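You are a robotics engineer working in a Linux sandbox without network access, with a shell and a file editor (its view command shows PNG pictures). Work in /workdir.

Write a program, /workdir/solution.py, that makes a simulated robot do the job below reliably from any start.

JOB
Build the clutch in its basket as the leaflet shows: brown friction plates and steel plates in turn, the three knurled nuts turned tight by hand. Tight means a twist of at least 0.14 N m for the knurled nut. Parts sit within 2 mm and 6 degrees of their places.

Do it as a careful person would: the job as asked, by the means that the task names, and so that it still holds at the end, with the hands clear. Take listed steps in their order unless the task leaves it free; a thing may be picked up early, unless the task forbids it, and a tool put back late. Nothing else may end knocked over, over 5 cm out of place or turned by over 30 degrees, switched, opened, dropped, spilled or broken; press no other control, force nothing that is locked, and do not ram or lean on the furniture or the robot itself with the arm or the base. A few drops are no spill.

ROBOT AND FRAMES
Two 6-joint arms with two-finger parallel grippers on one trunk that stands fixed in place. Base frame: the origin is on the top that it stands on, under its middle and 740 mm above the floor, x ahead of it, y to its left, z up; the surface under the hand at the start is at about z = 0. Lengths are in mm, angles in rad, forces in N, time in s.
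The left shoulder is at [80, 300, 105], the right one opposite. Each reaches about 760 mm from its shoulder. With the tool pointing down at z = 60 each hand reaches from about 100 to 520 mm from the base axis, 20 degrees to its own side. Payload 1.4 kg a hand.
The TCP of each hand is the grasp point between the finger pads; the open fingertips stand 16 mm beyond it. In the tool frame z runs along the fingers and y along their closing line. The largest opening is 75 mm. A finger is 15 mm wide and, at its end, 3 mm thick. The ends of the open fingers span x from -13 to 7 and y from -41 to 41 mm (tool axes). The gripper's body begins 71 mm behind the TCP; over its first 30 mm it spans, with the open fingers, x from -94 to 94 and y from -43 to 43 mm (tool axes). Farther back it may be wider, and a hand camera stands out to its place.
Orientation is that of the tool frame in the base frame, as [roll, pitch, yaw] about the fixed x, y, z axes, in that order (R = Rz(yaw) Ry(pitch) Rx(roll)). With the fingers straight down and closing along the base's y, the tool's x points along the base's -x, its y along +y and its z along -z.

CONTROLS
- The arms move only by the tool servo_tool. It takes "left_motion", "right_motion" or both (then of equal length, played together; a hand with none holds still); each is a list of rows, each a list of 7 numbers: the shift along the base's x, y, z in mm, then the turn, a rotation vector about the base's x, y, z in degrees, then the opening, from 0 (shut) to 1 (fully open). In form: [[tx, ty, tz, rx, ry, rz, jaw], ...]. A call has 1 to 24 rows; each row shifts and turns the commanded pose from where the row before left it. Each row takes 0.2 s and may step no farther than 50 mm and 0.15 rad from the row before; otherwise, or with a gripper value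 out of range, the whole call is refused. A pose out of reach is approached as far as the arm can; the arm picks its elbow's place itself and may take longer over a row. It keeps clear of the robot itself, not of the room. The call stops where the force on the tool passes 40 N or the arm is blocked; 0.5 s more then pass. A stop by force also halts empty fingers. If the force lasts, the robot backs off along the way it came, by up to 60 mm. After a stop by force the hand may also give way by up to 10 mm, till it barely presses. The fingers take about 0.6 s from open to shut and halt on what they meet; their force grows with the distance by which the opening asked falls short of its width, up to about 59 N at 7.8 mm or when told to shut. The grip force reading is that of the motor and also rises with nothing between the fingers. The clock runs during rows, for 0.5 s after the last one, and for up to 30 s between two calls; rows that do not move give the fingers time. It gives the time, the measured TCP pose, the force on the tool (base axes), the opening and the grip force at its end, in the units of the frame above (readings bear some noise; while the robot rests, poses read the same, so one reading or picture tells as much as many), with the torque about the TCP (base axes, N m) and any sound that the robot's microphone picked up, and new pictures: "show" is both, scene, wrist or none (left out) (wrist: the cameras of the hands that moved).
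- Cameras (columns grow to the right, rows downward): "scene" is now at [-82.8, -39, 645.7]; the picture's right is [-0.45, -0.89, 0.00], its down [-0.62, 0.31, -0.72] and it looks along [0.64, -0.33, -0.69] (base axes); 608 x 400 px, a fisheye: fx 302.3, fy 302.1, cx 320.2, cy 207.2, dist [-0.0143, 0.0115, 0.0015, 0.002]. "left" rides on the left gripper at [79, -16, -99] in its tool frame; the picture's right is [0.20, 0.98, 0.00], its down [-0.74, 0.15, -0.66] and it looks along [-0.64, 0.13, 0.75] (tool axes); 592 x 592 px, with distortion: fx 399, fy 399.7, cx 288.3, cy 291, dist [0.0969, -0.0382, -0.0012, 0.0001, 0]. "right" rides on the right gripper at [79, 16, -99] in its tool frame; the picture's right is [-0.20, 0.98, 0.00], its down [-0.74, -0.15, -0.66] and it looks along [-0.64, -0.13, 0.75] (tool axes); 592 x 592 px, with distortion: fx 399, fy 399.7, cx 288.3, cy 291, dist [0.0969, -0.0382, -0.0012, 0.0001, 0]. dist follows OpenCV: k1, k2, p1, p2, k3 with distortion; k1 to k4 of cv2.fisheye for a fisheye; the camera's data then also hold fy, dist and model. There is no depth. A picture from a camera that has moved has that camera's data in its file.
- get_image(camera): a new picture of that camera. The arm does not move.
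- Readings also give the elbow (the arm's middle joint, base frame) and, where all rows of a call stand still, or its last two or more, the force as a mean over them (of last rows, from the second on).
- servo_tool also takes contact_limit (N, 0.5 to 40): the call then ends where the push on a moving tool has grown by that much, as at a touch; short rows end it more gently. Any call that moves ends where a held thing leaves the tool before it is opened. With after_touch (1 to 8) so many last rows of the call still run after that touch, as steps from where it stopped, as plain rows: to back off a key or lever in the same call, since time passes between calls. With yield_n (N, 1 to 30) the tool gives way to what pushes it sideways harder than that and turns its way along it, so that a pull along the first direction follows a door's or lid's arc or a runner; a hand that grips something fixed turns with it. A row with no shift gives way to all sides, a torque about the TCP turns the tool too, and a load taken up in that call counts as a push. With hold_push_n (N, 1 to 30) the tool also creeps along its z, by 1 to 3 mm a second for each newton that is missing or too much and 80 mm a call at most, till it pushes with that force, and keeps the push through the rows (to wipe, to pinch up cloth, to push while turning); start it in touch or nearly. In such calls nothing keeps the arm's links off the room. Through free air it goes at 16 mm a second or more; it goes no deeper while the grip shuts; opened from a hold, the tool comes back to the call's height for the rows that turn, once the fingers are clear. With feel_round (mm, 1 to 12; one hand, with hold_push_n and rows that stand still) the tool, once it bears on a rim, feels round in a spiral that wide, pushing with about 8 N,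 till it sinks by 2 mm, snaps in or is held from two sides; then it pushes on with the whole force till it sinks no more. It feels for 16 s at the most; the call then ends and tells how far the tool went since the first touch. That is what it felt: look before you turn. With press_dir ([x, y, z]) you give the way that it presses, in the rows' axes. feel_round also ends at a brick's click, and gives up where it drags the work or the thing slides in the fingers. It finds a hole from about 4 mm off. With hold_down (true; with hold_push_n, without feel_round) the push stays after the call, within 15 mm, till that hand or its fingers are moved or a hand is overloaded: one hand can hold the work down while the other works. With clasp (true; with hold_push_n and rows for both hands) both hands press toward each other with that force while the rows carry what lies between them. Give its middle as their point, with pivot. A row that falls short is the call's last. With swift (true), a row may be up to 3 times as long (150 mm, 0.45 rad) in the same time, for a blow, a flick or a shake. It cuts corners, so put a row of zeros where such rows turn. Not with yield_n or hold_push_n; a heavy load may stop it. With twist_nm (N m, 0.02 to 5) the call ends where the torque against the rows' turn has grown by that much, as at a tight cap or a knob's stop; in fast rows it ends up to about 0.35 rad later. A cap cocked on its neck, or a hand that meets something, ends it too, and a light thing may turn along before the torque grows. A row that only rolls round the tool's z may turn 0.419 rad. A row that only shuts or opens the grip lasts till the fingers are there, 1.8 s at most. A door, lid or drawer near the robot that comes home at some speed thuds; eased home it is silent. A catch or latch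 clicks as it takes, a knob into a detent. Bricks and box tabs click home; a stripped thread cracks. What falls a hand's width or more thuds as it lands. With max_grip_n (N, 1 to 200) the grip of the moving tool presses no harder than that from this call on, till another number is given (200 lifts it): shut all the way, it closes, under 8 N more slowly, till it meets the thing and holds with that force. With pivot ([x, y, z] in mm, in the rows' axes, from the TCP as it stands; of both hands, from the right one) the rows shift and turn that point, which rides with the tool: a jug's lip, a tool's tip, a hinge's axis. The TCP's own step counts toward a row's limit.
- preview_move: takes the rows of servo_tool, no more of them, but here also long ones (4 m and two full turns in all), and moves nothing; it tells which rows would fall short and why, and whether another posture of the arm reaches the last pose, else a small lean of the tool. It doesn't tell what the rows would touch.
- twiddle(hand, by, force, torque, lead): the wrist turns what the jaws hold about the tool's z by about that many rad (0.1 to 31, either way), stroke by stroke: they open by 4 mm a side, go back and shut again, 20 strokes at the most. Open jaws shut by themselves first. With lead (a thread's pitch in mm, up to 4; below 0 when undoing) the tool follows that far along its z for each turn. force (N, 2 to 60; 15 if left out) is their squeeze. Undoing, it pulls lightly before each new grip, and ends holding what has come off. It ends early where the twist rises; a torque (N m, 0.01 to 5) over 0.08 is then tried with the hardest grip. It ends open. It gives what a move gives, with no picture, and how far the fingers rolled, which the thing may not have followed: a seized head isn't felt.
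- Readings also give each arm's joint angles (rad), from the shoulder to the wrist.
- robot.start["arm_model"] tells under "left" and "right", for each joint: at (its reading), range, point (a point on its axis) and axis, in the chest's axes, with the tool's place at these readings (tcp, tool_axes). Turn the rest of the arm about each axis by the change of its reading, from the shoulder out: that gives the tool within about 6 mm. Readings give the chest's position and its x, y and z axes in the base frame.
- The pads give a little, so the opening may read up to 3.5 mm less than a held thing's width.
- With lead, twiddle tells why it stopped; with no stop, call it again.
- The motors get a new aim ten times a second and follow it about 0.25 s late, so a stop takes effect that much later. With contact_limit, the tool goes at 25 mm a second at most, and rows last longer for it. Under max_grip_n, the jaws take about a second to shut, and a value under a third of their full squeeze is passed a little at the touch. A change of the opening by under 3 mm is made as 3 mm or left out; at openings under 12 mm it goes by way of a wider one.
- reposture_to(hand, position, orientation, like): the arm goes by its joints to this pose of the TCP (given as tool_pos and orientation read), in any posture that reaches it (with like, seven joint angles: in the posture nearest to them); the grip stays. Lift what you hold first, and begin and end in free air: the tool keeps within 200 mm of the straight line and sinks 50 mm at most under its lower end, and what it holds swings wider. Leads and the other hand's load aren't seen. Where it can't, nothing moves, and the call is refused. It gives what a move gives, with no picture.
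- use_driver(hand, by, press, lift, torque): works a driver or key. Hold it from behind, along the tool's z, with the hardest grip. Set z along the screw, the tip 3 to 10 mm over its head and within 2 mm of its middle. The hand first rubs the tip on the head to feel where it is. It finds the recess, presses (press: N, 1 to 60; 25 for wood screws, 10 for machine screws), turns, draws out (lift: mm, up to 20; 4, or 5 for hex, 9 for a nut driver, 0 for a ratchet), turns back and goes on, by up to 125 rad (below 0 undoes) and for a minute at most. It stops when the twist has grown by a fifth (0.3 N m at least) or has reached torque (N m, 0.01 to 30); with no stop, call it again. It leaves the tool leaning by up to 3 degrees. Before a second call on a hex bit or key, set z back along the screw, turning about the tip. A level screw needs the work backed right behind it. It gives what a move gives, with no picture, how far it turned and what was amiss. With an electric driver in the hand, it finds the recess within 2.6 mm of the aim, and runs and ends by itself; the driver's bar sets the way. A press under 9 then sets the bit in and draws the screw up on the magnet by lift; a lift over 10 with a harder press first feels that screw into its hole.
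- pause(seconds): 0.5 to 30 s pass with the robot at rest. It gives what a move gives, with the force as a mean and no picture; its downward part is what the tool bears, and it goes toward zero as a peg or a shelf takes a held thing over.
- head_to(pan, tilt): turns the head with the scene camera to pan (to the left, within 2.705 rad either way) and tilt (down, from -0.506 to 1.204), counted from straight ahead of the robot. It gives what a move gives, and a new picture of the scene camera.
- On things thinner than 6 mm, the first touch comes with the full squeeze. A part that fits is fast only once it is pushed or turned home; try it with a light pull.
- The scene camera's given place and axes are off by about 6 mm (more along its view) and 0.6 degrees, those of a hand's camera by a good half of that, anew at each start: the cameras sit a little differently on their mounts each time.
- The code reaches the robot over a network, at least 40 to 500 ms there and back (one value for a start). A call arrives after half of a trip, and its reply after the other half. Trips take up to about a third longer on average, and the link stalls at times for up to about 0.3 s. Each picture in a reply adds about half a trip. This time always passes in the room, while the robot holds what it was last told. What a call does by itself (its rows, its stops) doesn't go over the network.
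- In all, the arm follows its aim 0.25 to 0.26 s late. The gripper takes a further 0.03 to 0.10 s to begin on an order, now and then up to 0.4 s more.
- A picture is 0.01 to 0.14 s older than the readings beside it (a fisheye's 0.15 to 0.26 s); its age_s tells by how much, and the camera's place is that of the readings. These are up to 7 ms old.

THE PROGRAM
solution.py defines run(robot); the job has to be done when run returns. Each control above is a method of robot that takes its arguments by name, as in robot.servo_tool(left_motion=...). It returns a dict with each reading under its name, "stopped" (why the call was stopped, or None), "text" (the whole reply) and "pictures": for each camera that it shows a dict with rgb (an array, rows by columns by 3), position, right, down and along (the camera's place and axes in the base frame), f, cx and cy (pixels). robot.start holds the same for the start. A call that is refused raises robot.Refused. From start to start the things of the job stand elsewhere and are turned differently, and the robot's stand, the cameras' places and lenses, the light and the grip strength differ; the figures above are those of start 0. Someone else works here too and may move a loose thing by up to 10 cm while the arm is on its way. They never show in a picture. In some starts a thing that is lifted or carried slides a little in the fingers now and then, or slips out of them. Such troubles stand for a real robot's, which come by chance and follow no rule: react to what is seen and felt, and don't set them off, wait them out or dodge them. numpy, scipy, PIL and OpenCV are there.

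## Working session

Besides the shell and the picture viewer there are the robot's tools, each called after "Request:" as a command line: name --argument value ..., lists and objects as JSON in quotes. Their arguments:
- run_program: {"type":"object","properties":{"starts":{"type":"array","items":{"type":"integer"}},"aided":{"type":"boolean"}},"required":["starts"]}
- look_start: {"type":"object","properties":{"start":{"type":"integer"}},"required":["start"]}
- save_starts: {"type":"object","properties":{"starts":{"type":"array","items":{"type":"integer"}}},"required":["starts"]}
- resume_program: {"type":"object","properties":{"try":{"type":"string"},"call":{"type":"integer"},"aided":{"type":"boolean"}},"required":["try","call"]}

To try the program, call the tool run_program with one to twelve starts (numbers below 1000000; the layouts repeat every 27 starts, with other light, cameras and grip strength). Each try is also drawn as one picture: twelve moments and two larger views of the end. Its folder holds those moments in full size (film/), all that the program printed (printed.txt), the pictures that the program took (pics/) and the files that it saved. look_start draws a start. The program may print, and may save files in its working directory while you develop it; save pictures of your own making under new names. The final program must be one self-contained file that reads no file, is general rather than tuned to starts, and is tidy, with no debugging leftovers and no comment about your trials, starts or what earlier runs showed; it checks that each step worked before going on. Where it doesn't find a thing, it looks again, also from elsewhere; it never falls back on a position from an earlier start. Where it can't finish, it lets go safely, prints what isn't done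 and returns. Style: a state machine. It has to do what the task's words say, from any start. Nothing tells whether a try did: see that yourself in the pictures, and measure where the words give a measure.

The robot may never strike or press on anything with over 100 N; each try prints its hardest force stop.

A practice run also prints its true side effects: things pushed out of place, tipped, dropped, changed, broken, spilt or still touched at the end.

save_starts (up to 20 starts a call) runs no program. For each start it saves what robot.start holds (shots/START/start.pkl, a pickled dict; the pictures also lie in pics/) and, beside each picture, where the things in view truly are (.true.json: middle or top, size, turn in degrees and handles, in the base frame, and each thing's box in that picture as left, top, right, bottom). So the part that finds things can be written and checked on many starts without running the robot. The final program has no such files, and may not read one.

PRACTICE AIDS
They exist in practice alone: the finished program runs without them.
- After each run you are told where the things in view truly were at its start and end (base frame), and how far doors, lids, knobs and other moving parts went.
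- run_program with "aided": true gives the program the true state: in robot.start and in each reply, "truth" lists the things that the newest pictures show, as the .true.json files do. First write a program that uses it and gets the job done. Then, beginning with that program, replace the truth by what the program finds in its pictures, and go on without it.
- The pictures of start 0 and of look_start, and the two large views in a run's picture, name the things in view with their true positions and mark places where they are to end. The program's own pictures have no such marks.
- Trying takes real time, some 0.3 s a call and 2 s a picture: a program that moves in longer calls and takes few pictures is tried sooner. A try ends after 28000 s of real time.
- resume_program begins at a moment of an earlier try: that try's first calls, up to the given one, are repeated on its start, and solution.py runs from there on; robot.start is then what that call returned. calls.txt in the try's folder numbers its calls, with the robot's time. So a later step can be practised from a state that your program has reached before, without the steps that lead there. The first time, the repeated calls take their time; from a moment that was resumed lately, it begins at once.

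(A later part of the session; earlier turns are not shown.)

```bash
cd /workdir && cat src/h_job.py
```

```text
# ---------------------------------------------------------------- the job

@dataclass
class Step:
    """One part's place in the clutch. The heights are those of the part's underside."""
    kind: Kind
    at: np.ndarray
    floor: float                # where it rests in the end
    rim: float                  # where it first meets something
    release: tuple              # the lowest and the highest at which it may be let go
    slack: tuple                # how far aside and how far short of its aim it may stop, and still be in

    def pose(self, basket, height=None):
        return basket @ pose(None, (*self.at[:2], (height or self.floor) + self.kind.half))

    def goal(self, basket):
        low, high = self.release
        return Goal(self.pose(basket, low), self.rim - low, STUD_TOP + 12 - low, high - low, seat=True)


def leaflet_steps():
    middle, steps, z = np.zeros(2), [], STACK_FLOOR
    for kind in [FRICTION, STEEL] * 3 + [FRICTION]:
        steps.append(Step(kind, middle, z, 62, (59.5, 65), (1.8, 3.5)))
        z += 2 * kind.half
    steps.append(Step(PRESSURE, middle, z, STUD_TOP, (z, z + 12), (2.5, 7)))
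    steps.append(Step(BEARING, middle, z + 15, z + 20, (z + 15, z + 18.5), (1.8, 2)))
    steps.append(Step(PIN, middle, z + 16, z + 25, (z + 16, z + 21), (1.8, 3)))
    steps += [Step(SPRING, post, z + 6, STUD_TOP, (z + 6, z + 20), (4, 11)) for post in POSTS]
    steps += [Step(RETAINER, post, z + 34, STUD_TOP, (z + 34, z + 39), (2.5, 4)) for post in POSTS]
    steps += [Step(NUT, post, z + 38.3, STUD_TOP, (STUD_TOP - 1.7,) * 2, (1.3, 2)) for post in POSTS]
    return steps


PARKED = np.array([-1.7, 0.05, 1.5, 1.45, pi / 2, 0.0])
DETOUR = 30.0                   # what it costs to put a part down and take it anew
ASIDE = (0, 0, 0.9, -0.9, 0, 1.6, -1.6)   # shifts to try in turn where a small part doesn't go in
PRESS = 5.0                     # how far the soft arm is sent into a part that it draws along
PATIENCE = 50                   # how many setbacks a step may take
TIGHT = 0.14                    # N m
HARDEST = 200                   # the grip force that stands for no limit
NUT_FREE = 36.0                 # the opening at which the fingers turn freely round a nut


class Job:
    """The state machine. Each state does its part and returns the next state, or None at the end."""

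    def __init__(self, robot):
        self.robot, self.world = robot, World(robot)
        self.todo = leaflet_steps()
        self.arm = self.world.right
        self.part = self.plan = self.stroke = None
        self.outlooks, self.rounds, self.setbacks = {}, 0, 0
        self.mishaps = Trouble, robot.Refused, LinAlgError, QhullError, cv2.error

    def run(self):
        state = self.prepare
        while state and self.setbacks < PATIENCE:
            try:
                state = state()
            except self.mishaps as trouble:
                print('Trouble:', trouble)
                state, self.setbacks = self.recover, self.setbacks + 1
                if self.part:
                    self.part.tries += 1
        with suppress(*self.mishaps):
            self.finish()
        left = [step.kind for step in self.todo]
        if left:
            print('Not done:', ', '.join('%d x %s' % (left.count(kind), kind.name) for kind in dict.fromkeys(left)))

    # -- moves that the states share

    def travel(self, arm, q):
        world = self.world
        load = (world.load.kind, world.held) if world.load else None
        arm.follow(Space(world.solids(arm)).route(arm, q, load))
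        if arm.cut_short:
            if 'would meet' in arm.cut_short:
                arm.refused += [arm.q] + [q] * bool(apart(q, arm.q) < 120)
            raise Trouble('the %s arm did not get through: %s' % (arm.hand, arm.cut_short))

    def rise(self, arm, height):
        """Lifts the hand straight out of its work."""
        q = arm.angles(arm.aim)
        arm.follow([raised(arm, q, h) for h in np.linspace(0, height, 4)[1:]], step=14)

    def engage(self, arm):
        """Parks the other arm, and lets this one learn its errors on the basket if it hasn't yet."""
        for other in self.world.arms:
            if other is not arm and norm(other.q - PARKED) > 0.3:
                self.travel(other, PARKED)
        self.arm = arm
        if arm.calibrated:
            return
        for distance, rolls in ((330, (0, 40, -40)), (250, (70, 45)), (250, (-70, -45)), (380, (20, -20))):
            if (distance < 350 or not arm.calibrated) and self.turn_to(arm, 40 * UP, [distance], rolls):
                self.world.look(arm)
        if not arm.calibrated:
            raise Trouble('the %s hand does not see the basket' % arm.hand)

    def turn_to(self, arm, p, distances, rolls):
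        """Brings a hand's camera to where it sees p; tells whether there is such a place."""
        space, arm.jaw = Space(self.world.solids(arm)), OPEN
        for q in islice(viewpoints(arm, space, p, distances, rolls, 15 if arm.calibrated else 35), 2):
            with suppress(NoWay):
                self.travel(arm, q)
                return True
        return False

    def scan(self, arm, least=3):
        """Looks at the largest stretch of bench that has not been seen; tells whether there was one."""
        world, arm.jaw = self.world, OPEN
        wanted = ~world.seen & world.likely(self.rounds)
        if arm not in self.outlooks:
            self.outlooks[arm] = outlooks(arm, Space(world.solids(arm)), CELLS[wanted], self.rounds)
        choices = self.outlooks[arm]
        gains = [covered(arm, q, CELLS[wanted]).sum() for q in choices]
        if not choices or max(gains) < least:
            return False
        best = np.argmax([gain / (1 + 0.3 * norm(q - arm.q)) for gain, q in zip(gains, choices)])
        self.engage(arm)
        with suppress(NoWay):
            self.travel(arm, choices.pop(best))
            world.perceive(arm)
        return True

    def miss(self, part, radius):
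        """A part is not where it was thought to be, and has to be looked for."""
        self.world.forget(part, radius)
        self.outlooks, self.setbacks = {}, self.setbacks + 1
        return self.choose

    def sight(self):
        """Looks at the part in the hand and at what lies under it."""
        view = self.world.look(self.arm)
        if not self.holding() or not self.world.weigh(view, self.arm):
            raise Trouble('the %s is not in the fingers as it should be' % self.part.kind.name)
        return view

    def holding(self):
        return -5 < self.arm.width - self.plan.grip.width < 4

    # -- planning

    def goals(self, arm, part):
        """Where a part may go next."""
        world, step = self.world, self.todo[0]
        due = part.kind is step.kind and not any(p is not part and in_clutch(p) for p in world.loose())
        goals = [step.goal(world.fixture.basket)] if due and (arm is world.right or part.kind is not NUT) else []
        goals += world.spots(arm, part, np.eye(3), DETOUR * (1 + part.moves) * due)
        if part.kind in SMALL and 40 < tilt(part.T) < (140 if part.kind.either_way else 181):
            for heading in (pi, pi / 2, -pi / 2):
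                goals += world.spots(arm, part, rz(heading) @ ry(pi / 2), DETOUR * (3 + part.moves))[:1]
        return goals

    def plan_for(self, part, *ignored):
        world, best = self.world, None
        for arm in world.arms:
            extra = 0 if arm is self.arm else 4
            bound = (best.cost if best else np.inf) - extra - 6 * (arm is world.left)
            if bound > 0 and norm((part.p - arm.base())[:2]) < 760:
                plan = make_plan(arm, part, self.goals(arm, part), world.solids(arm, part, *ignored), bound)
                if plan:
                    plan.cost += extra + 6 * (arm is world.left)
                    best = plan
        return best

    def topmost(self, part):
        """The part that has to be moved first in order to get at this one."""
        passed = [part]
        while True:
            above = [p for p in self.world.loose() if p not in passed and lies_on(p, passed[-1])]
            if not above:
                return passed[-1]
            passed.append(max(above, key=lambda p: p.p[2]))

    # -- states

    def prepare(self):
        world = self.world
        world.find_bench()
        for arm in world.arms:
            if not world.find_mount(arm, self.robot.start['pictures'][arm.hand]):
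                self.travel(arm, folded(0))
                world.find_mount(arm, arm.play([], 0, show='wrist')['pictures'][arm.hand])
        self.engage(world.right)
        return self.survey

    def survey(self):
        return self.survey if self.scan(self.world.right, 30) else self.choose

    def search(self):
        """Looks on for a part that is missing; in the end all over again, from other sides and farther out."""
        world = self.world
        if not any(self.scan(arm) for arm in sorted(world.arms, key=lambda arm: arm is not self.arm)):
            self.rounds, self.outlooks, world.seen[:] = self.rounds + 1, {}, False
            world.ghosts = []
            if self.rounds > 5:
                print('No', self.todo[0].kind.name, 'is to be found')
                return None
        return self.choose

    def choose(self):
        world = self.world
        if not self.todo:
            return None
        parts = [p for p in world.loose() if in_clutch(p)] or world.loose(self.todo[0].kind)
        if not parts:
            return self.search

        def effort(part):
            reach = norm((part.p - world.right.base())[:2])
            return 200 * part.tries + 400 * (self.topmost(part) is not part) + abs(reach - 330) + 3 * tilt(part.T) % 540

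        self.part = self.topmost(min(parts, key=effort))
        if self.part.tries >= 4:
            world.ghosts.append(self.part)
            return self.miss(self.part, 0)
        return self.inspect

    def inspect(self):
        """Looks at the part from near by, till the way to take it is settled."""
        world, part, seen = self.world, self.part, []
        self.plan = self.plan_for(part) if part.sure > 1 else None
        while len(seen) < 6 and seen[-3:] != [False] * 3:
            if self.plan:
                arm, grip = self.plan.arm, self.plan.grip
                self.engage(arm)
                arm.jaw, q = grip.loose, arm.solve(self.plan.take @ inv(grip.held), -0.05)
                self.travel(arm, raised(arm, q, HOVER))
            else:
                arm = min(world.arms, key=lambda a: norm((part.p - a.base())[:2]) - 200 * (a is world.right))
                self.engage(arm)
                sides = np.roll([(0, 60, -60, 110, -110), (30, 90, 105, -20, -45), (-30, -90, -105, 20, 45)], -part.tries - len(seen), 0)
                if not any(self.turn_to(arm, part.p, (180, 205, 235, 300), rolls) for rolls in sides):
                    raise Trouble('the %s cannot be looked at' % part.kind.name)
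            view, had_plan = world.perceive(arm), self.plan
            seen.append(part.view is view.given)
            if part not in world.parts:
                break
            seat = self.todo[0].pose(world.fixture.basket)
            if part.kind is NUT is self.todo[0].kind and part.tries < 3 and sits(part, seat, 7):
                return self.run_down
            if part.kind is self.todo[0].kind and sits(part, seat):
                return self.check
            if self.topmost(part) is not part:
                return self.choose
            if had_plan and any(seen[-2:]) and renew(self.plan, part, world.solids(arm, part)):
                return self.grasp
            self.plan = self.plan_for(part) if seen[-1] else None
            if seen[-1] and not self.plan and not had_plan:
                return self.make_room
        if part in world.parts and any(seen):
            raise Trouble('the %s does not show well enough' % part.kind.name)
        return self.miss(part, 150)

    def make_room(self):
        """Where the fingers can't get at a part, moves a neighbour aside or draws the part itself away."""
        part = self.part
        gaps = {p: norm((p.p - part.p)[:2]) - p.kind.radius - part.kind.radius for p in self.world.loose() if p is not part}
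        near = sorted((p for p in gaps if gaps[p] < 60 and p.moves < 2), key=gaps.get)
        for k, other in enumerate(near):
            if (part.tries > 1 or self.plan_for(part, *near[:k + 1])) and self.plan_for(self.topmost(other)):
                self.part = self.topmost(other)
                part.tries += 1
                return self.inspect
        return self.rake

    def rake(self):
        """Draws a part toward the nearer arm with the fingertips."""
        world, part = self.world, self.part
        arm = min(world.arms, key=lambda a: norm((part.p - a.base())[:2]))
        stroke = None if in_clutch(part) else raking(arm, part, world.solids(arm, part))
        if not stroke:
            raise Trouble('there is no way to take the %s' % part.kind.name)
        first, last, way = stroke
        self.engage(arm)
        q, arm.jaw = arm.solve(first, -0.05), 0.0
        self.travel(arm, raised(arm, q, HOVER))
        arm.follow([raised(arm, q, 14)], step=12)
        arm.settle(arm.tool(raised(arm, q, 14)), 2, 3, 2)
        arm.follow([raised(arm, q, -PRESS)], step=6)
        arm.glide(lifted(last, -PRESS), step=6)
        self.rise(arm, HOVER)
        part.T, part.sure, self.setbacks = pose(None, way) @ part.T, 0.0, self.setbacks + 1
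        world.seen[norm((CELLS - part.p)[:, :2], axis=1) < 150], self.outlooks = False, {}
        return self.inspect

    def grasp(self):
        world, arm, part, grip = self.world, self.arm, self.part, self.plan.grip
        tool = self.plan.take @ inv(grip.held)
        q = arm.solve(tool, -0.05)
        part.barred.append(tool)
        top = apply(part.T, part.kind.shape.skin(2))[:, 2].max() - apply(tool, 16 * UP)[2]
        above = raised(arm, q, np.clip(top, 0, 20) + 6)
        arm.follow([above], step=13)
        arm.settle(arm.tool(above), 1.5, 3, 2)
        arm.follow([raised(arm, q, h) for h in (4, -1 - grip.sink)], step=7)
        if not arm.cut_short:
            arm.settle(lifted(tool, -grip.sink), 2, 1, 2)
        if arm.cut_short or norm(gap(tool, arm.tool())[:3]) > 3.5:
            raise Trouble('the fingers did not get round the %s' % part.kind.name)
        arm.grip(grip.squeeze, max_grip_n=HARDEST)
        if not self.holding():
            arm.grip(grip.loose)
            raise Trouble('the fingers missed the %s' % part.kind.name)
        world.load, world.held = part, grip.held.copy()
        world.held[::2, 3] = (inv(arm.tool()) @ self.plan.take)[::2, 3]
        self.rise(arm, max(HOVER, STUD_TOP + 15 - part.p[2] + part.kind.half) if in_clutch(part) else HOVER)
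        self.sight()
        part.barred = []
        return self.carry

    def carry(self):
        """Brings the part over the best place for it, as it lies in the fingers."""
        world, arm, part, plan = self.world, self.arm, self.part, self.plan
        plan.grip = Grip(world.held, plan.grip.width, plan.grip.loose)
        options = []
        for goal in self.goals(arm, part) + world.spots(arm, part, DOWN @ world.held[:3, :3], 7 * DETOUR):
            cost = goal.cost + slant_cost(part.kind, plan.grip, goal) + 100 * (goal.seat and part.balked)
            if cost < min([option[0] for option in options] + [np.inf]):
                more, put = best_put(arm, part.kind, plan.grip, goal, Space(world.solids(arm), goal.T[:3, 3]))
                options.append((cost + more, goal, put))
        cost, plan.goal, plan.put = min(options + [(np.inf, None, None)], key=lambda option: option[0])
        if cost == np.inf:
            raise Trouble('there is no place for the %s' % part.kind.name)
        height = plan.goal.hover - (plan.put - plan.goal.T)[2, 3]
        self.travel(arm, raised(arm, arm.solve(plan.put @ inv(world.held)), height))
        return self.insert if plan.goal.seat else self.put_down

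    def put_down(self):
        world, arm, part, put = self.world, self.arm, self.part, self.plan.put
        if not self.holding():
            raise Trouble('the %s has left the fingers' % part.kind.name)
        world.weigh(world.look(arm), arm)
        q = arm.solve(put @ inv(world.held), -0.05)
        if q is None:
            raise Trouble('the %s has slid in the fingers' % part.kind.name)
        arm.follow([raised(arm, q, h) for h in (28, 12, 4, -3)], step=10)
        self.let_go(HOVER)
        part.T, part.sure, part.moves, part.tries, part.balked = put, 1.1, part.moves + 1, 0, False
        self.setbacks += 1
        world.perceive(arm)
        return self.choose

    def let_go(self, height):
        self.arm.grip(self.plan.grip.loose)
        self.world.load = None
        self.rise(self.arm, height)

    def insert(self):
        """Lines the part up by sight just over its place, and lowers it till it is in."""
        world, arm, part, plan, step = self.world, self.arm, self.part, self.plan, self.todo[0]
        above = max(plan.goal.entry - (plan.put - plan.goal.T)[2, 3], 0) + 3
        put, dropped = inv(world.fixture.basket) @ plan.put, part.kind in (FRICTION, STEEL)

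        def tool(height):
            T = lifted(world.fixture.basket @ put, height) @ inv(world.held)
            return pose(None, aside * T[:3, 0] * [1, 1, 0]) @ T

        def lower(*heights, **options):
            if norm(gap(plan.grip.held, world.held) / np.repeat([4.5, 0.15], 3)) > 1:
                raise Trouble('the %s has slid in the fingers' % part.kind.name)
            arm.glide(*map(tool, heights), **options)

        self.sight()
        for aside in np.roll(ASIDE, -part.tries)[:5] * (part.kind in SMALL):
            lower(above + 5, above)
            self.sight()
            lower(above - 1, above - 3, -1.5 if dropped else -3, step=5)
            if dropped and not self.holding():
                break
            self.sight()
            off = gap(tool(0) @ world.held, part.T)
            if norm(off[:2]) < step.slack[0] and off[2] < step.slack[1]:
                break
            self.rise(arm, above + 10 - off[2])
        else:
            part.balked = True
            raise Trouble('the %s does not go into its place' % part.kind.name)
        if part.kind is NUT:
            return self.start_thread
        self.let_go(STUD_TOP + 12 - step.release[0] - (part.kind.half if part.kind in SMALL else 0))
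        return self.check

    def start_thread(self):
        """Turns the nut onto its thread with the grip that has brought it, and tries it with a light pull."""
        world, arm, part = self.world, self.arm, self.part
        arm.play(screwing(arm, arm.tool(arm.angles(arm.aim)) @ world.held, world.held), 0, twist_nm=0.2)
        tool, nut = arm.tool(), arm.tool() @ world.held
        arm.glide(lifted(tool, 8), step=4)
        self.sight()
        if part.p[2] - NUT.half > STUD_TOP + 1:
            part.balked = part.tries > 3
            raise Trouble('the nut has not taken its thread')
        arm.glide(tool)
        part.T = nut
        arm.grip(NUT_FREE)
        world.load = None
        self.rise(arm, 10)
        return self.run_down

    def stroke_path(self, height, step):
        return self.stroke.path(self.todo[0].pose(self.world.fixture.basket, height)[:3, 3], step)

    def wind_back(self, height, force=None):
        """Turns the open fingers back round the nut for a new stroke, and shuts them on it if a force is given."""
        arm, path = self.arm, self.stroke_path(height, 0.28)
        arm.play([q for q in path[::-1] if q[5] < arm.q[5] - 0.05] or path[:1], swift=True)
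        if force:
            arm.grip(0, max_grip_n=force)
            if abs(arm.width - 2 * NUT.radius) > 4:
                arm.grip(NUT_FREE, max_grip_n=HARDEST)
                raise Trouble('the fingers missed the nut')

    def spin(self, height):
        """Gives the nut a light, quick stroke; tells how far it has gone down, and whether it has met something."""
        arm = self.arm
        self.wind_back(height, 18)
        roll = arm.q[5]
        arm.play(self.stroke_path(height, 0.3)[1:], 0, swift=True, twist_nm=0.08)
        stopped, turned = arm.cut_short, arm.q[5] - roll
        arm.grip(NUT_FREE, max_grip_n=HARDEST)
        if stopped and 'torque' not in stopped:
            raise Trouble('the nut could not be turned')
        return PITCH * turned / (2 * pi), bool(stopped)

    def twists(self, height, force=None):
        """Makes a stroke in short steps, and gives the twist at the wrist after each."""
        self.wind_back(height, force)
        for q in self.stroke_path(height, 0.125)[1:]:
            self.arm.play([q], 0)
            if self.arm.cut_short:
                self.arm.grip(NUT_FREE)
                raise Trouble('the nut could not be turned')
            yield self.arm.twist

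    def nut_height(self, height):
        """Sees how high the nut, thought to be at a height, stands on its stud."""
        world, part, step = self.world, self.part, self.todo[0]
        part.T = step.pose(world.fixture.basket, height)
        view = world.look(self.arm)
        fit = refit(view, part, spread(1, 2, 0.7, 1))
        part.T = view.ranged(fit.T, part.p, spread(0.3, 3, 0, 0))
        if fit.score < 0.33 or not sits(part, step.pose(world.fixture.basket), 8):
            raise Trouble('the nut is not to be seen on its stud')
        return part.p[2] - NUT.half

    def run_down(self):
        """Turns the nut down with light, long strokes till it meets its retainer."""
        world, arm, step = self.world, self.world.right, self.todo[0]
        height = self.part.p[2] - NUT.half
        self.engage(arm)
        self.stroke, arm.jaw = Stroke(arm, step.pose(world.fixture.basket, height)[:3, 3]), NUT_FREE
        q = min(self.stroke_path(height, 0.1), key=lambda q: abs(q[5] - arm.q[5]))
        if norm(gap(arm.tool(q), arm.tool())[:2]) > 12:
            self.travel(arm, raised(arm, q, 25))
        arm.glide(lifted(arm.tool(q), 6), arm.tool(q))
        height, idle = self.nut_height(height), 0
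        while idle < 3:
            gone, stopped = 0.0, False
            for _ in range(8):
                if not stopped and gone < np.clip(height - step.floor + 0.5, 1, 2.6):
                    down, stopped = self.spin(height - gone)
                    gone += down
            before, height = height, self.nut_height(height - gone)
            if height < step.floor + 1.5 and (stopped or before - height < 0.4):
                return self.tighten
            idle += before - height < 0.4
        raise Trouble('the nut does not run down its stud')

    def tighten(self):
        """Turns the nut on with the hardest grip, till the fingers slip on it with well over the twist that is asked."""
        height, borne, tight = self.part.p[2] - NUT.half, [], False
        friction = np.mean(list(islice(self.twists(height), 8)))
        while not tight and len(borne) < 120:
            for twist in self.twists(height, HARDEST):
                borne.append(twist - friction)
                tight = len(borne) >= 14 and np.mean(borne[-8:]) > 1.25 * TIGHT
                if tight:
                    break
            self.arm.grip(NUT_FREE)
        if not tight:
            raise Trouble('the nut does not get tight')
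        self.rise(self.arm, 25)
        return self.done

    def check(self):
        """Sees whether the part sits in its place; if not, it counts as loose again."""
        world, arm, part, step = self.world, self.arm, self.part, self.todo[0]
        seen = []
        for rolls in (None, (0, 30, -30), (70, -70, 45, -45)):
            part.T = step.pose(world.fixture.basket)
            if rolls and not self.turn_to(arm, part.p, [190], rolls):
                continue
            view = world.look(arm)
            seat = step.pose(world.fixture.basket)
            world.seated(view, part, seat)
            if part.score > FOUND and sits(part, seat):
                if part.kind is NUT:
                    print('Not done: a nut is on its stud, but has not been felt to be tight')
                return self.done
            seen.append((part.score, part.T))
        part.score, part.T = max(seen, key=lambda s: s[0])
        if part.score < FOUND:
            self.miss(part, 250)
        raise Trouble('the %s does not sit in its place' % part.kind.name)

    def done(self):
        self.part.built, self.part, self.setbacks = True, None, 0
        self.todo.pop(0)
        return self.choose

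    def recover(self):
        """Gets the hand clear. A part that is still in it goes on its way; one that has left it is looked for."""
        world, arm = self.world, self.arm
        if not world.furniture or arm.mount is None:
            return self.prepare
        part, tool = world.load, arm.tool()
        over_basket, holds = norm(tool[:2, 3]) < 75, part and self.holding()
        lowest = (tool @ world.held)[2, 3] - part.kind.half if holds else tool[2, 3] - 16
        if lowest < (STUD_TOP + 8 if over_basket else 35):
            self.rise(arm, STUD_TOP + 14 - lowest if over_basket else HOVER)
        if not part:
            return self.choose
        if holds and self.holding():
            part.balked |= not world.weigh(world.look(arm), arm)
            return self.carry
        world.load, part.T = None, tool @ world.held
        if over_basket and part.kind is self.todo[0].kind and part.kind is not NUT:
            return self.check
        self.miss(part, 250)
        return self.survey

    def finish(self):
        """Puts down what is still held, and takes the hand away."""
        world, arm = self.world, self.arm
        if world.load:
            world.load.balked = True
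            with suppress(*self.mishaps):
                self.carry()
            skin, floor = apply(arm.tool() @ world.held, world.load.kind.shape.skin(2)), world.floor(world.load)
            under = floor[cKDTree(skin[:, :2]).query(floor[:, :2])[0] < 4, 2]
            with suppress(*self.mishaps):
                arm.glide(lifted(arm.tool(), max(under, default=0) - skin[:, 2].min()))
            self.let_go(HOVER)
        if world.furniture:
            self.travel(arm, folded(arm.q[0]))


def run(robot):
    Job(robot).run()
```

```bash
cd /workdir && cat src/a_geometry.py src/d_arm.py
```

```text
"""Builds the clutch in its basket: plates, pressure plate, bearing, pin, springs, retainers and nuts.

Everything is reckoned in the frame of the work fixture: the origin on the table under the basket,
x toward the racks, z up. Edge models of the fixture and of the parts are fitted to the pictures;
the fits on the fixture also correct the arms' readings. A state machine finds each part, clears it,
takes it, lines it up over its place by sight, sets it and checks it.
"""
from contextlib import suppress
from dataclasses import dataclass, field
from itertools import combinations, islice, product

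import cv2
import numpy as np
from numpy import cos, pi, radians, sin
from numpy.linalg import LinAlgError, inv, norm
from scipy.spatial import ConvexHull, QhullError, cKDTree

# ---------------------------------------------------------------- geometry

UP = np.array([0.0, 0.0, 1.0])
DOWN = np.diag([-1.0, 1.0, -1.0])


def unit(v):
    v = np.asarray(v, float)
    return v / (norm(v, axis=-1, keepdims=True) + 1e-12)


def rx(a):
    return np.array([[1, 0, 0], [0, cos(a), -sin(a)], [0, sin(a), cos(a)]])


def ry(a):
    return np.array([[cos(a), 0, sin(a)], [0, 1, 0], [-sin(a), 0, cos(a)]])


def rz(a):
    return np.array([[cos(a), -sin(a), 0], [sin(a), cos(a), 0], [0, 0, 1]])


def rot(v):
    return cv2.Rodrigues(np.array(v, float))[0]


def rotvec(R):
    v = np.array([R[2, 1] - R[1, 2], R[0, 2] - R[2, 0], R[1, 0] - R[0, 1]]) / 2
    c = (np.trace(R) - 1) / 2
    if c < -0.99:
        return cv2.Rodrigues(np.array(R, float))[0].ravel()
    return v * np.arctan2(norm(v), c) / norm(v) if norm(v) > 1e-9 else v


def swing(a, b):
    """The shortest turn that takes direction a to direction b."""
    a, b = unit(a), unit(b)
    axis = np.cross(a, b)
    if norm(axis) < 1e-6 and a @ b < 0:
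        return rot(pi * unit(np.cross(a, [0.6, 0.8, 0.01])))
    return rot(unit(axis) * np.arctan2(norm(axis), a @ b))


def pose(R=None, p=(0, 0, 0)):
    T = np.eye(4)
    T[:3, 3] = p
    if R is not None:
        T[:3, :3] = R
    return T


def apply(T, points):
    return np.asarray(points, float) @ T[:3, :3].T + T[:3, 3]


def nudge(T, d):
    """T shifted by d[:3] and turned about its own origin by d[3:]."""
    return pose(rot(d[3:]) @ T[:3, :3], T[:3, 3] + d[:3])


def gap(A, B):
    """The nudge that takes A to B."""
    return np.r_[B[:3, 3] - A[:3, 3], rotvec(B[:3, :3] @ A[:3, :3].T)]


def lifted(T, height):
    return pose(None, height * UP) @ T


def tilt(T):
    """Degrees between a thing's axis and the vertical."""
    return np.degrees(np.arccos(np.clip(T[2, 2], -1, 1)))


def spread(xy, z, lean, yaw):
    """A pose's covariance from its standard deviations in mm and degrees."""
    return np.diag(np.r_[xy, xy, z, radians([lean, lean, yaw])] ** 2)


def box(xs, ys, zs):
    """Corners of a box; the first four go round its face at zs[0]."""
    round_about = ((0, 0), (1, 0), (1, 1), (0, 1))
    return np.array([(xs[i], ys[j], z) for z in zs for i, j in round_about], float)


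def faces(corners):
    return np.unique(ConvexHull(corners).equations.round(3), axis=0)


# ---------------------------------------------------------------- the arms

# The joints' ranges, less a nearly straight elbow, which the arm follows poorly, and a turn toward the trunk.
LOWEST = np.array([-2.583, -1.536, 0.52, -1.536, 0.035, -2.059])
HIGHEST = np.array([1.9, 2.059, 3.054, 1.536, 3.107, 2.059])
OPEN = 75.0
ROWS = 24

# An arm's errors: its stand (6), its joints' zeros (6), their sag (3), its hand (6), and what changes from place to place (6).
ERROR_SIZES = np.r_[12, 12, 8, radians([0.7, 0.7, 1.2]), radians([2.5] * 6), radians([0.5] * 3),
                    2, 2, 2, radians([0.6] * 3), 0.8, 0.8, 0.8, radians([0.25] * 3)]
LOCAL = slice(21, 27)


class Arm:
    """One arm: its kinematics, what has been learnt of their errors, and its moves."""

    def __init__(self, robot, hand):
        self.robot, self.hand, self.sign = robot, hand, 1 if hand == 'right' else -1
        self.foot = np.array([60.0, -300 * self.sign, 105])
        self.stand = pose()         # the robot's base frame in the fixture's frame
        self.errors, self.cov = np.zeros(27), np.diag(ERROR_SIZES ** 2)
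        self.mount = None           # the camera in the tool frame
        self.calibrated = False
        self.jaw = OPEN
        self.q = self.cut_short = None
        self.refused = []           # postures that the robot has stopped short of
        self.read(robot.start)
        self.aim = self.reading     # where the commands so far would bring the tool, as it is read

    # -- the arm as it is read

    def chain(self, q):
        """The places of shoulder, elbow and both wrist joints, and the tool's pose, in the base frame."""
        R = rz(self.sign * q[0])
        joints = [self.foot + R @ [20, 0, 0]]
        for angle, link in zip(q[1:4], ([0, 0, 264], [-60, 0, 245], [0, 0, 74])):
            R = R @ ry(angle)
            joints.append(joints[-1] + R @ link)
        R = R @ rx(self.sign * (q[4] - pi / 2)) @ rz(self.sign * q[5])
        return np.array(joints), pose(R, joints[-1] + R @ [44, 0, 166.3])

    def angles(self, T):
        """Joint angles for a tool pose in the base frame; beyond reach the elbow comes out straight."""
        R = T[:3, :3]
        wrist = T[:3, 3] - R @ [44, 0, 166.3] - self.foot
        azimuth = np.arctan2(wrist[1], wrist[0])
        local = rz(-azimuth) @ R
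        lean, pitch = -np.arcsin(np.clip(local[1, 2], -1, 1)), np.arctan2(local[0, 2], local[2, 2]) % (2 * pi)
        rest = rx(-lean) @ ry(-pitch) @ local
        u, v = np.hypot(*wrist[:2]) - 20 - 74 * sin(pitch), wrist[2] - 74 * cos(pitch)
        forearm = np.hypot(60, 245)
        bend = np.arccos(np.clip((u * u + v * v - 264 ** 2 - forearm ** 2) / (2 * 264 * forearm), -1, 1))
        shoulder = np.arctan2(u, v) - np.arctan2(forearm * sin(bend), 264 + forearm * cos(bend))
        elbow = bend + np.arctan2(60, 245)
        return np.array([self.sign * azimuth, shoulder, elbow, pitch - shoulder - elbow,
                         pi / 2 + self.sign * lean, self.sign * np.arctan2(rest[1, 0], rest[0, 0])])

    def read(self, reply):
        roll, pitch, yaw = reply[self.hand + '_orientation']
        reading = pose(rz(yaw) @ ry(pitch) @ rx(roll), reply[self.hand + '_tool_pos'])
        if self.q is not None:
            self.forget(norm(gap(self.reading, reading) * [1, 1, 1, 150, 150, 150]))
        self.reading, self.q = reading, self.angles(reading)
        self.width, self.force = reply[self.hand + '_width'], np.array(reply[self.hand + '_ft_force'])
        self.twist = -reading[:3, 2] @ reply[self.hand + '_moment']
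        return reply

    # -- the arm as it truly stands

    @staticmethod
    def bent(q, errors):
        """How far the joints truly stand from their readings."""
        hand, forearm, upper_arm = 150 * sin(q[1:4].sum()), 250 * sin(q[1] + q[2] - 0.24), 264 * sin(q[1])
        levers = np.array([upper_arm + forearm + hand, forearm + hand, hand]) / 400
        return errors[6:12] + np.r_[0, errors[12:15] * levers, 0, 0]

    def ends(self, errors):
        return nudge(self.stand, errors[:6]), nudge(pose(), errors[15:21] + errors[LOCAL])

    def tool(self, q=None, errors=None):
        """The tool's true pose at the readings q."""
        q, errors = self.q if q is None else q, self.errors if errors is None else errors
        stand, hand = self.ends(errors)
        return stand @ self.chain(q + self.bent(q, errors))[1] @ hand

    def joints(self, q):
        return apply(self.ends(self.errors)[0], self.chain(q + self.bent(q, self.errors))[0])

    def base(self):
        return apply(self.ends(self.errors)[0], self.foot)

    def solve(self, T, margin=0.04):
        """The readings at which the tool truly has the pose T, or None."""
        stand, hand = self.ends(self.errors)
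        true = self.angles(inv(stand) @ T @ inv(hand))
        q = true - self.bent(true - self.bent(true, self.errors), self.errors)
        within = np.all(q > LOWEST + margin) and np.all(q < HIGHEST - margin) and true[2] > 0.27
        return q if within else None

    def facing(self, p, pitch=0, roll=0):
        """A tool pose at p, leaning away from the arm's base by pitch degrees."""
        out = np.asarray(p, float) - self.base()
        return pose(rz(np.arctan2(out[1], out[0])) @ ry(-radians(pitch)) @ rz(radians(roll)) @ DOWN, p)

    def forget(self, travel):
        """What was learnt for one place fades as the arm moves on."""
        fade = np.ones(27)
        fade[LOCAL] = np.exp(-0.03 - travel / 120) if travel > 0.3 else 1
        self.errors = self.errors * fade
        self.cov = self.cov * np.outer(fade, fade) + np.diag((1 - fade ** 2) * ERROR_SIZES ** 2)

    def sensitivity(self):
        """How each error moves the fixture as the hand's camera sees it."""
        back = inv(self.tool())
        return np.array([gap(pose(), self.tool(errors=self.errors + 1e-4 * e) @ back) for e in np.eye(27)]).T / -1e-4

    def learn(self, J, fit):
        """Takes in where a picture shows the fixture."""
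        S, gain, info = J @ self.cov @ J.T, self.cov @ J.T, 0.05 * fit.info
        self.errors = self.errors + gain @ np.linalg.solve(S, gap(pose(), fit.T))
        self.cov = self.cov - gain @ info @ inv(S @ info + np.eye(6)) @ gain.T
        self.cov = (self.cov + self.cov.T) / 2

    # -- moves

    def play(self, path, trust=0.35, **options):
        """Runs through the joint readings in path, a row for each; with no path it stands still for a row.

        The joints trail their command. A share (trust) of what they then lack is taken as lasting, and is
        made up for in the next move.
        """
        poses = [self.chain(q)[1] for q in path] or [self.aim]
        while True:
            part, poses = poses[:ROWS], poses[ROWS:]
            steps = [gap(a, b) for a, b in zip([self.aim] + part, part)]
            rows = [[*map(float, np.r_[d[:3], np.degrees(d[3:])]), self.jaw / OPEN] for d in steps]
            reply = self.read(self.robot.servo_tool(**{self.hand + '_motion': rows}, **options))
            self.cut_short = reply['stopped'] or next((str(reply[k]) for k in reply if 'out of reach' in k), None)
            self.aim = self.reading if self.cut_short else part[-1]
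            if self.cut_short or not poses:
                self.aim = nudge(self.aim, trust * gap(self.aim, self.reading))
                return reply

    def between(self, a, b, step, turn=0.138):
        """Joint readings from a to b, so that the tool steps no farther than step (mm) and turn (rad)."""
        poses = [self.chain(a + t * (b - a))[1] for t in np.linspace(0, 1, 9)]
        steps = np.array([gap(A, B) for A, B in zip(poses, poses[1:])])
        n = int(max(8 * norm(steps[:, :3], axis=1).max() / step, 8 * norm(steps[:, 3:], axis=1).max() / turn,
                    250 * abs(b[2] - a[2]) / step)) + 1
        return [a + (b - a) * (k + 1) / n for k in range(n)]

    def follow(self, route, step=42, **options):
        """Goes through the joint readings of a route."""
        legs = zip([self.angles(self.aim)] + route, route)
        return self.play([q for a, b in legs for q in self.between(a, b, step)], **options)

    def glide(self, *goals, step=12, **options):
        """Goes in straight lines through true poses."""
        start, route = self.tool(self.angles(self.aim)), []
        for goal in goals:
            d = gap(start, goal)
            n = int(max(norm(d[:3]) / step, norm(d[3:]) / 0.12)) + 1
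            route += [self.solve(nudge(start, d * (k + 1) / n), -0.01) for k in range(n)]
            start = goal
        if route[-1] is None:
            raise Trouble('the %s arm cannot reach that far' % self.hand)
        return self.follow([q for q in route if q is not None], **options)

    def settle(self, goal, sideways, upward, tries=3):
        """Works off what the soft joints leave between the tool and its goal."""
        for _ in range(tries):
            d = gap(goal, self.tool())
            if norm(d[:2]) < sideways and abs(d[2]) < upward and norm(d[3:]) < radians(1):
                break
            self.aim = nudge(self.aim, 0.5 * gap(self.aim, self.reading))
            self.glide(goal)

    def grip(self, width, **options):
        self.jaw = float(np.clip(width, 0, OPEN))
        return self.play([], 0, **options)


class Trouble(Exception):
    """A step did not work."""


class NoWay(Trouble):
    """There is no free way to a posture."""
```

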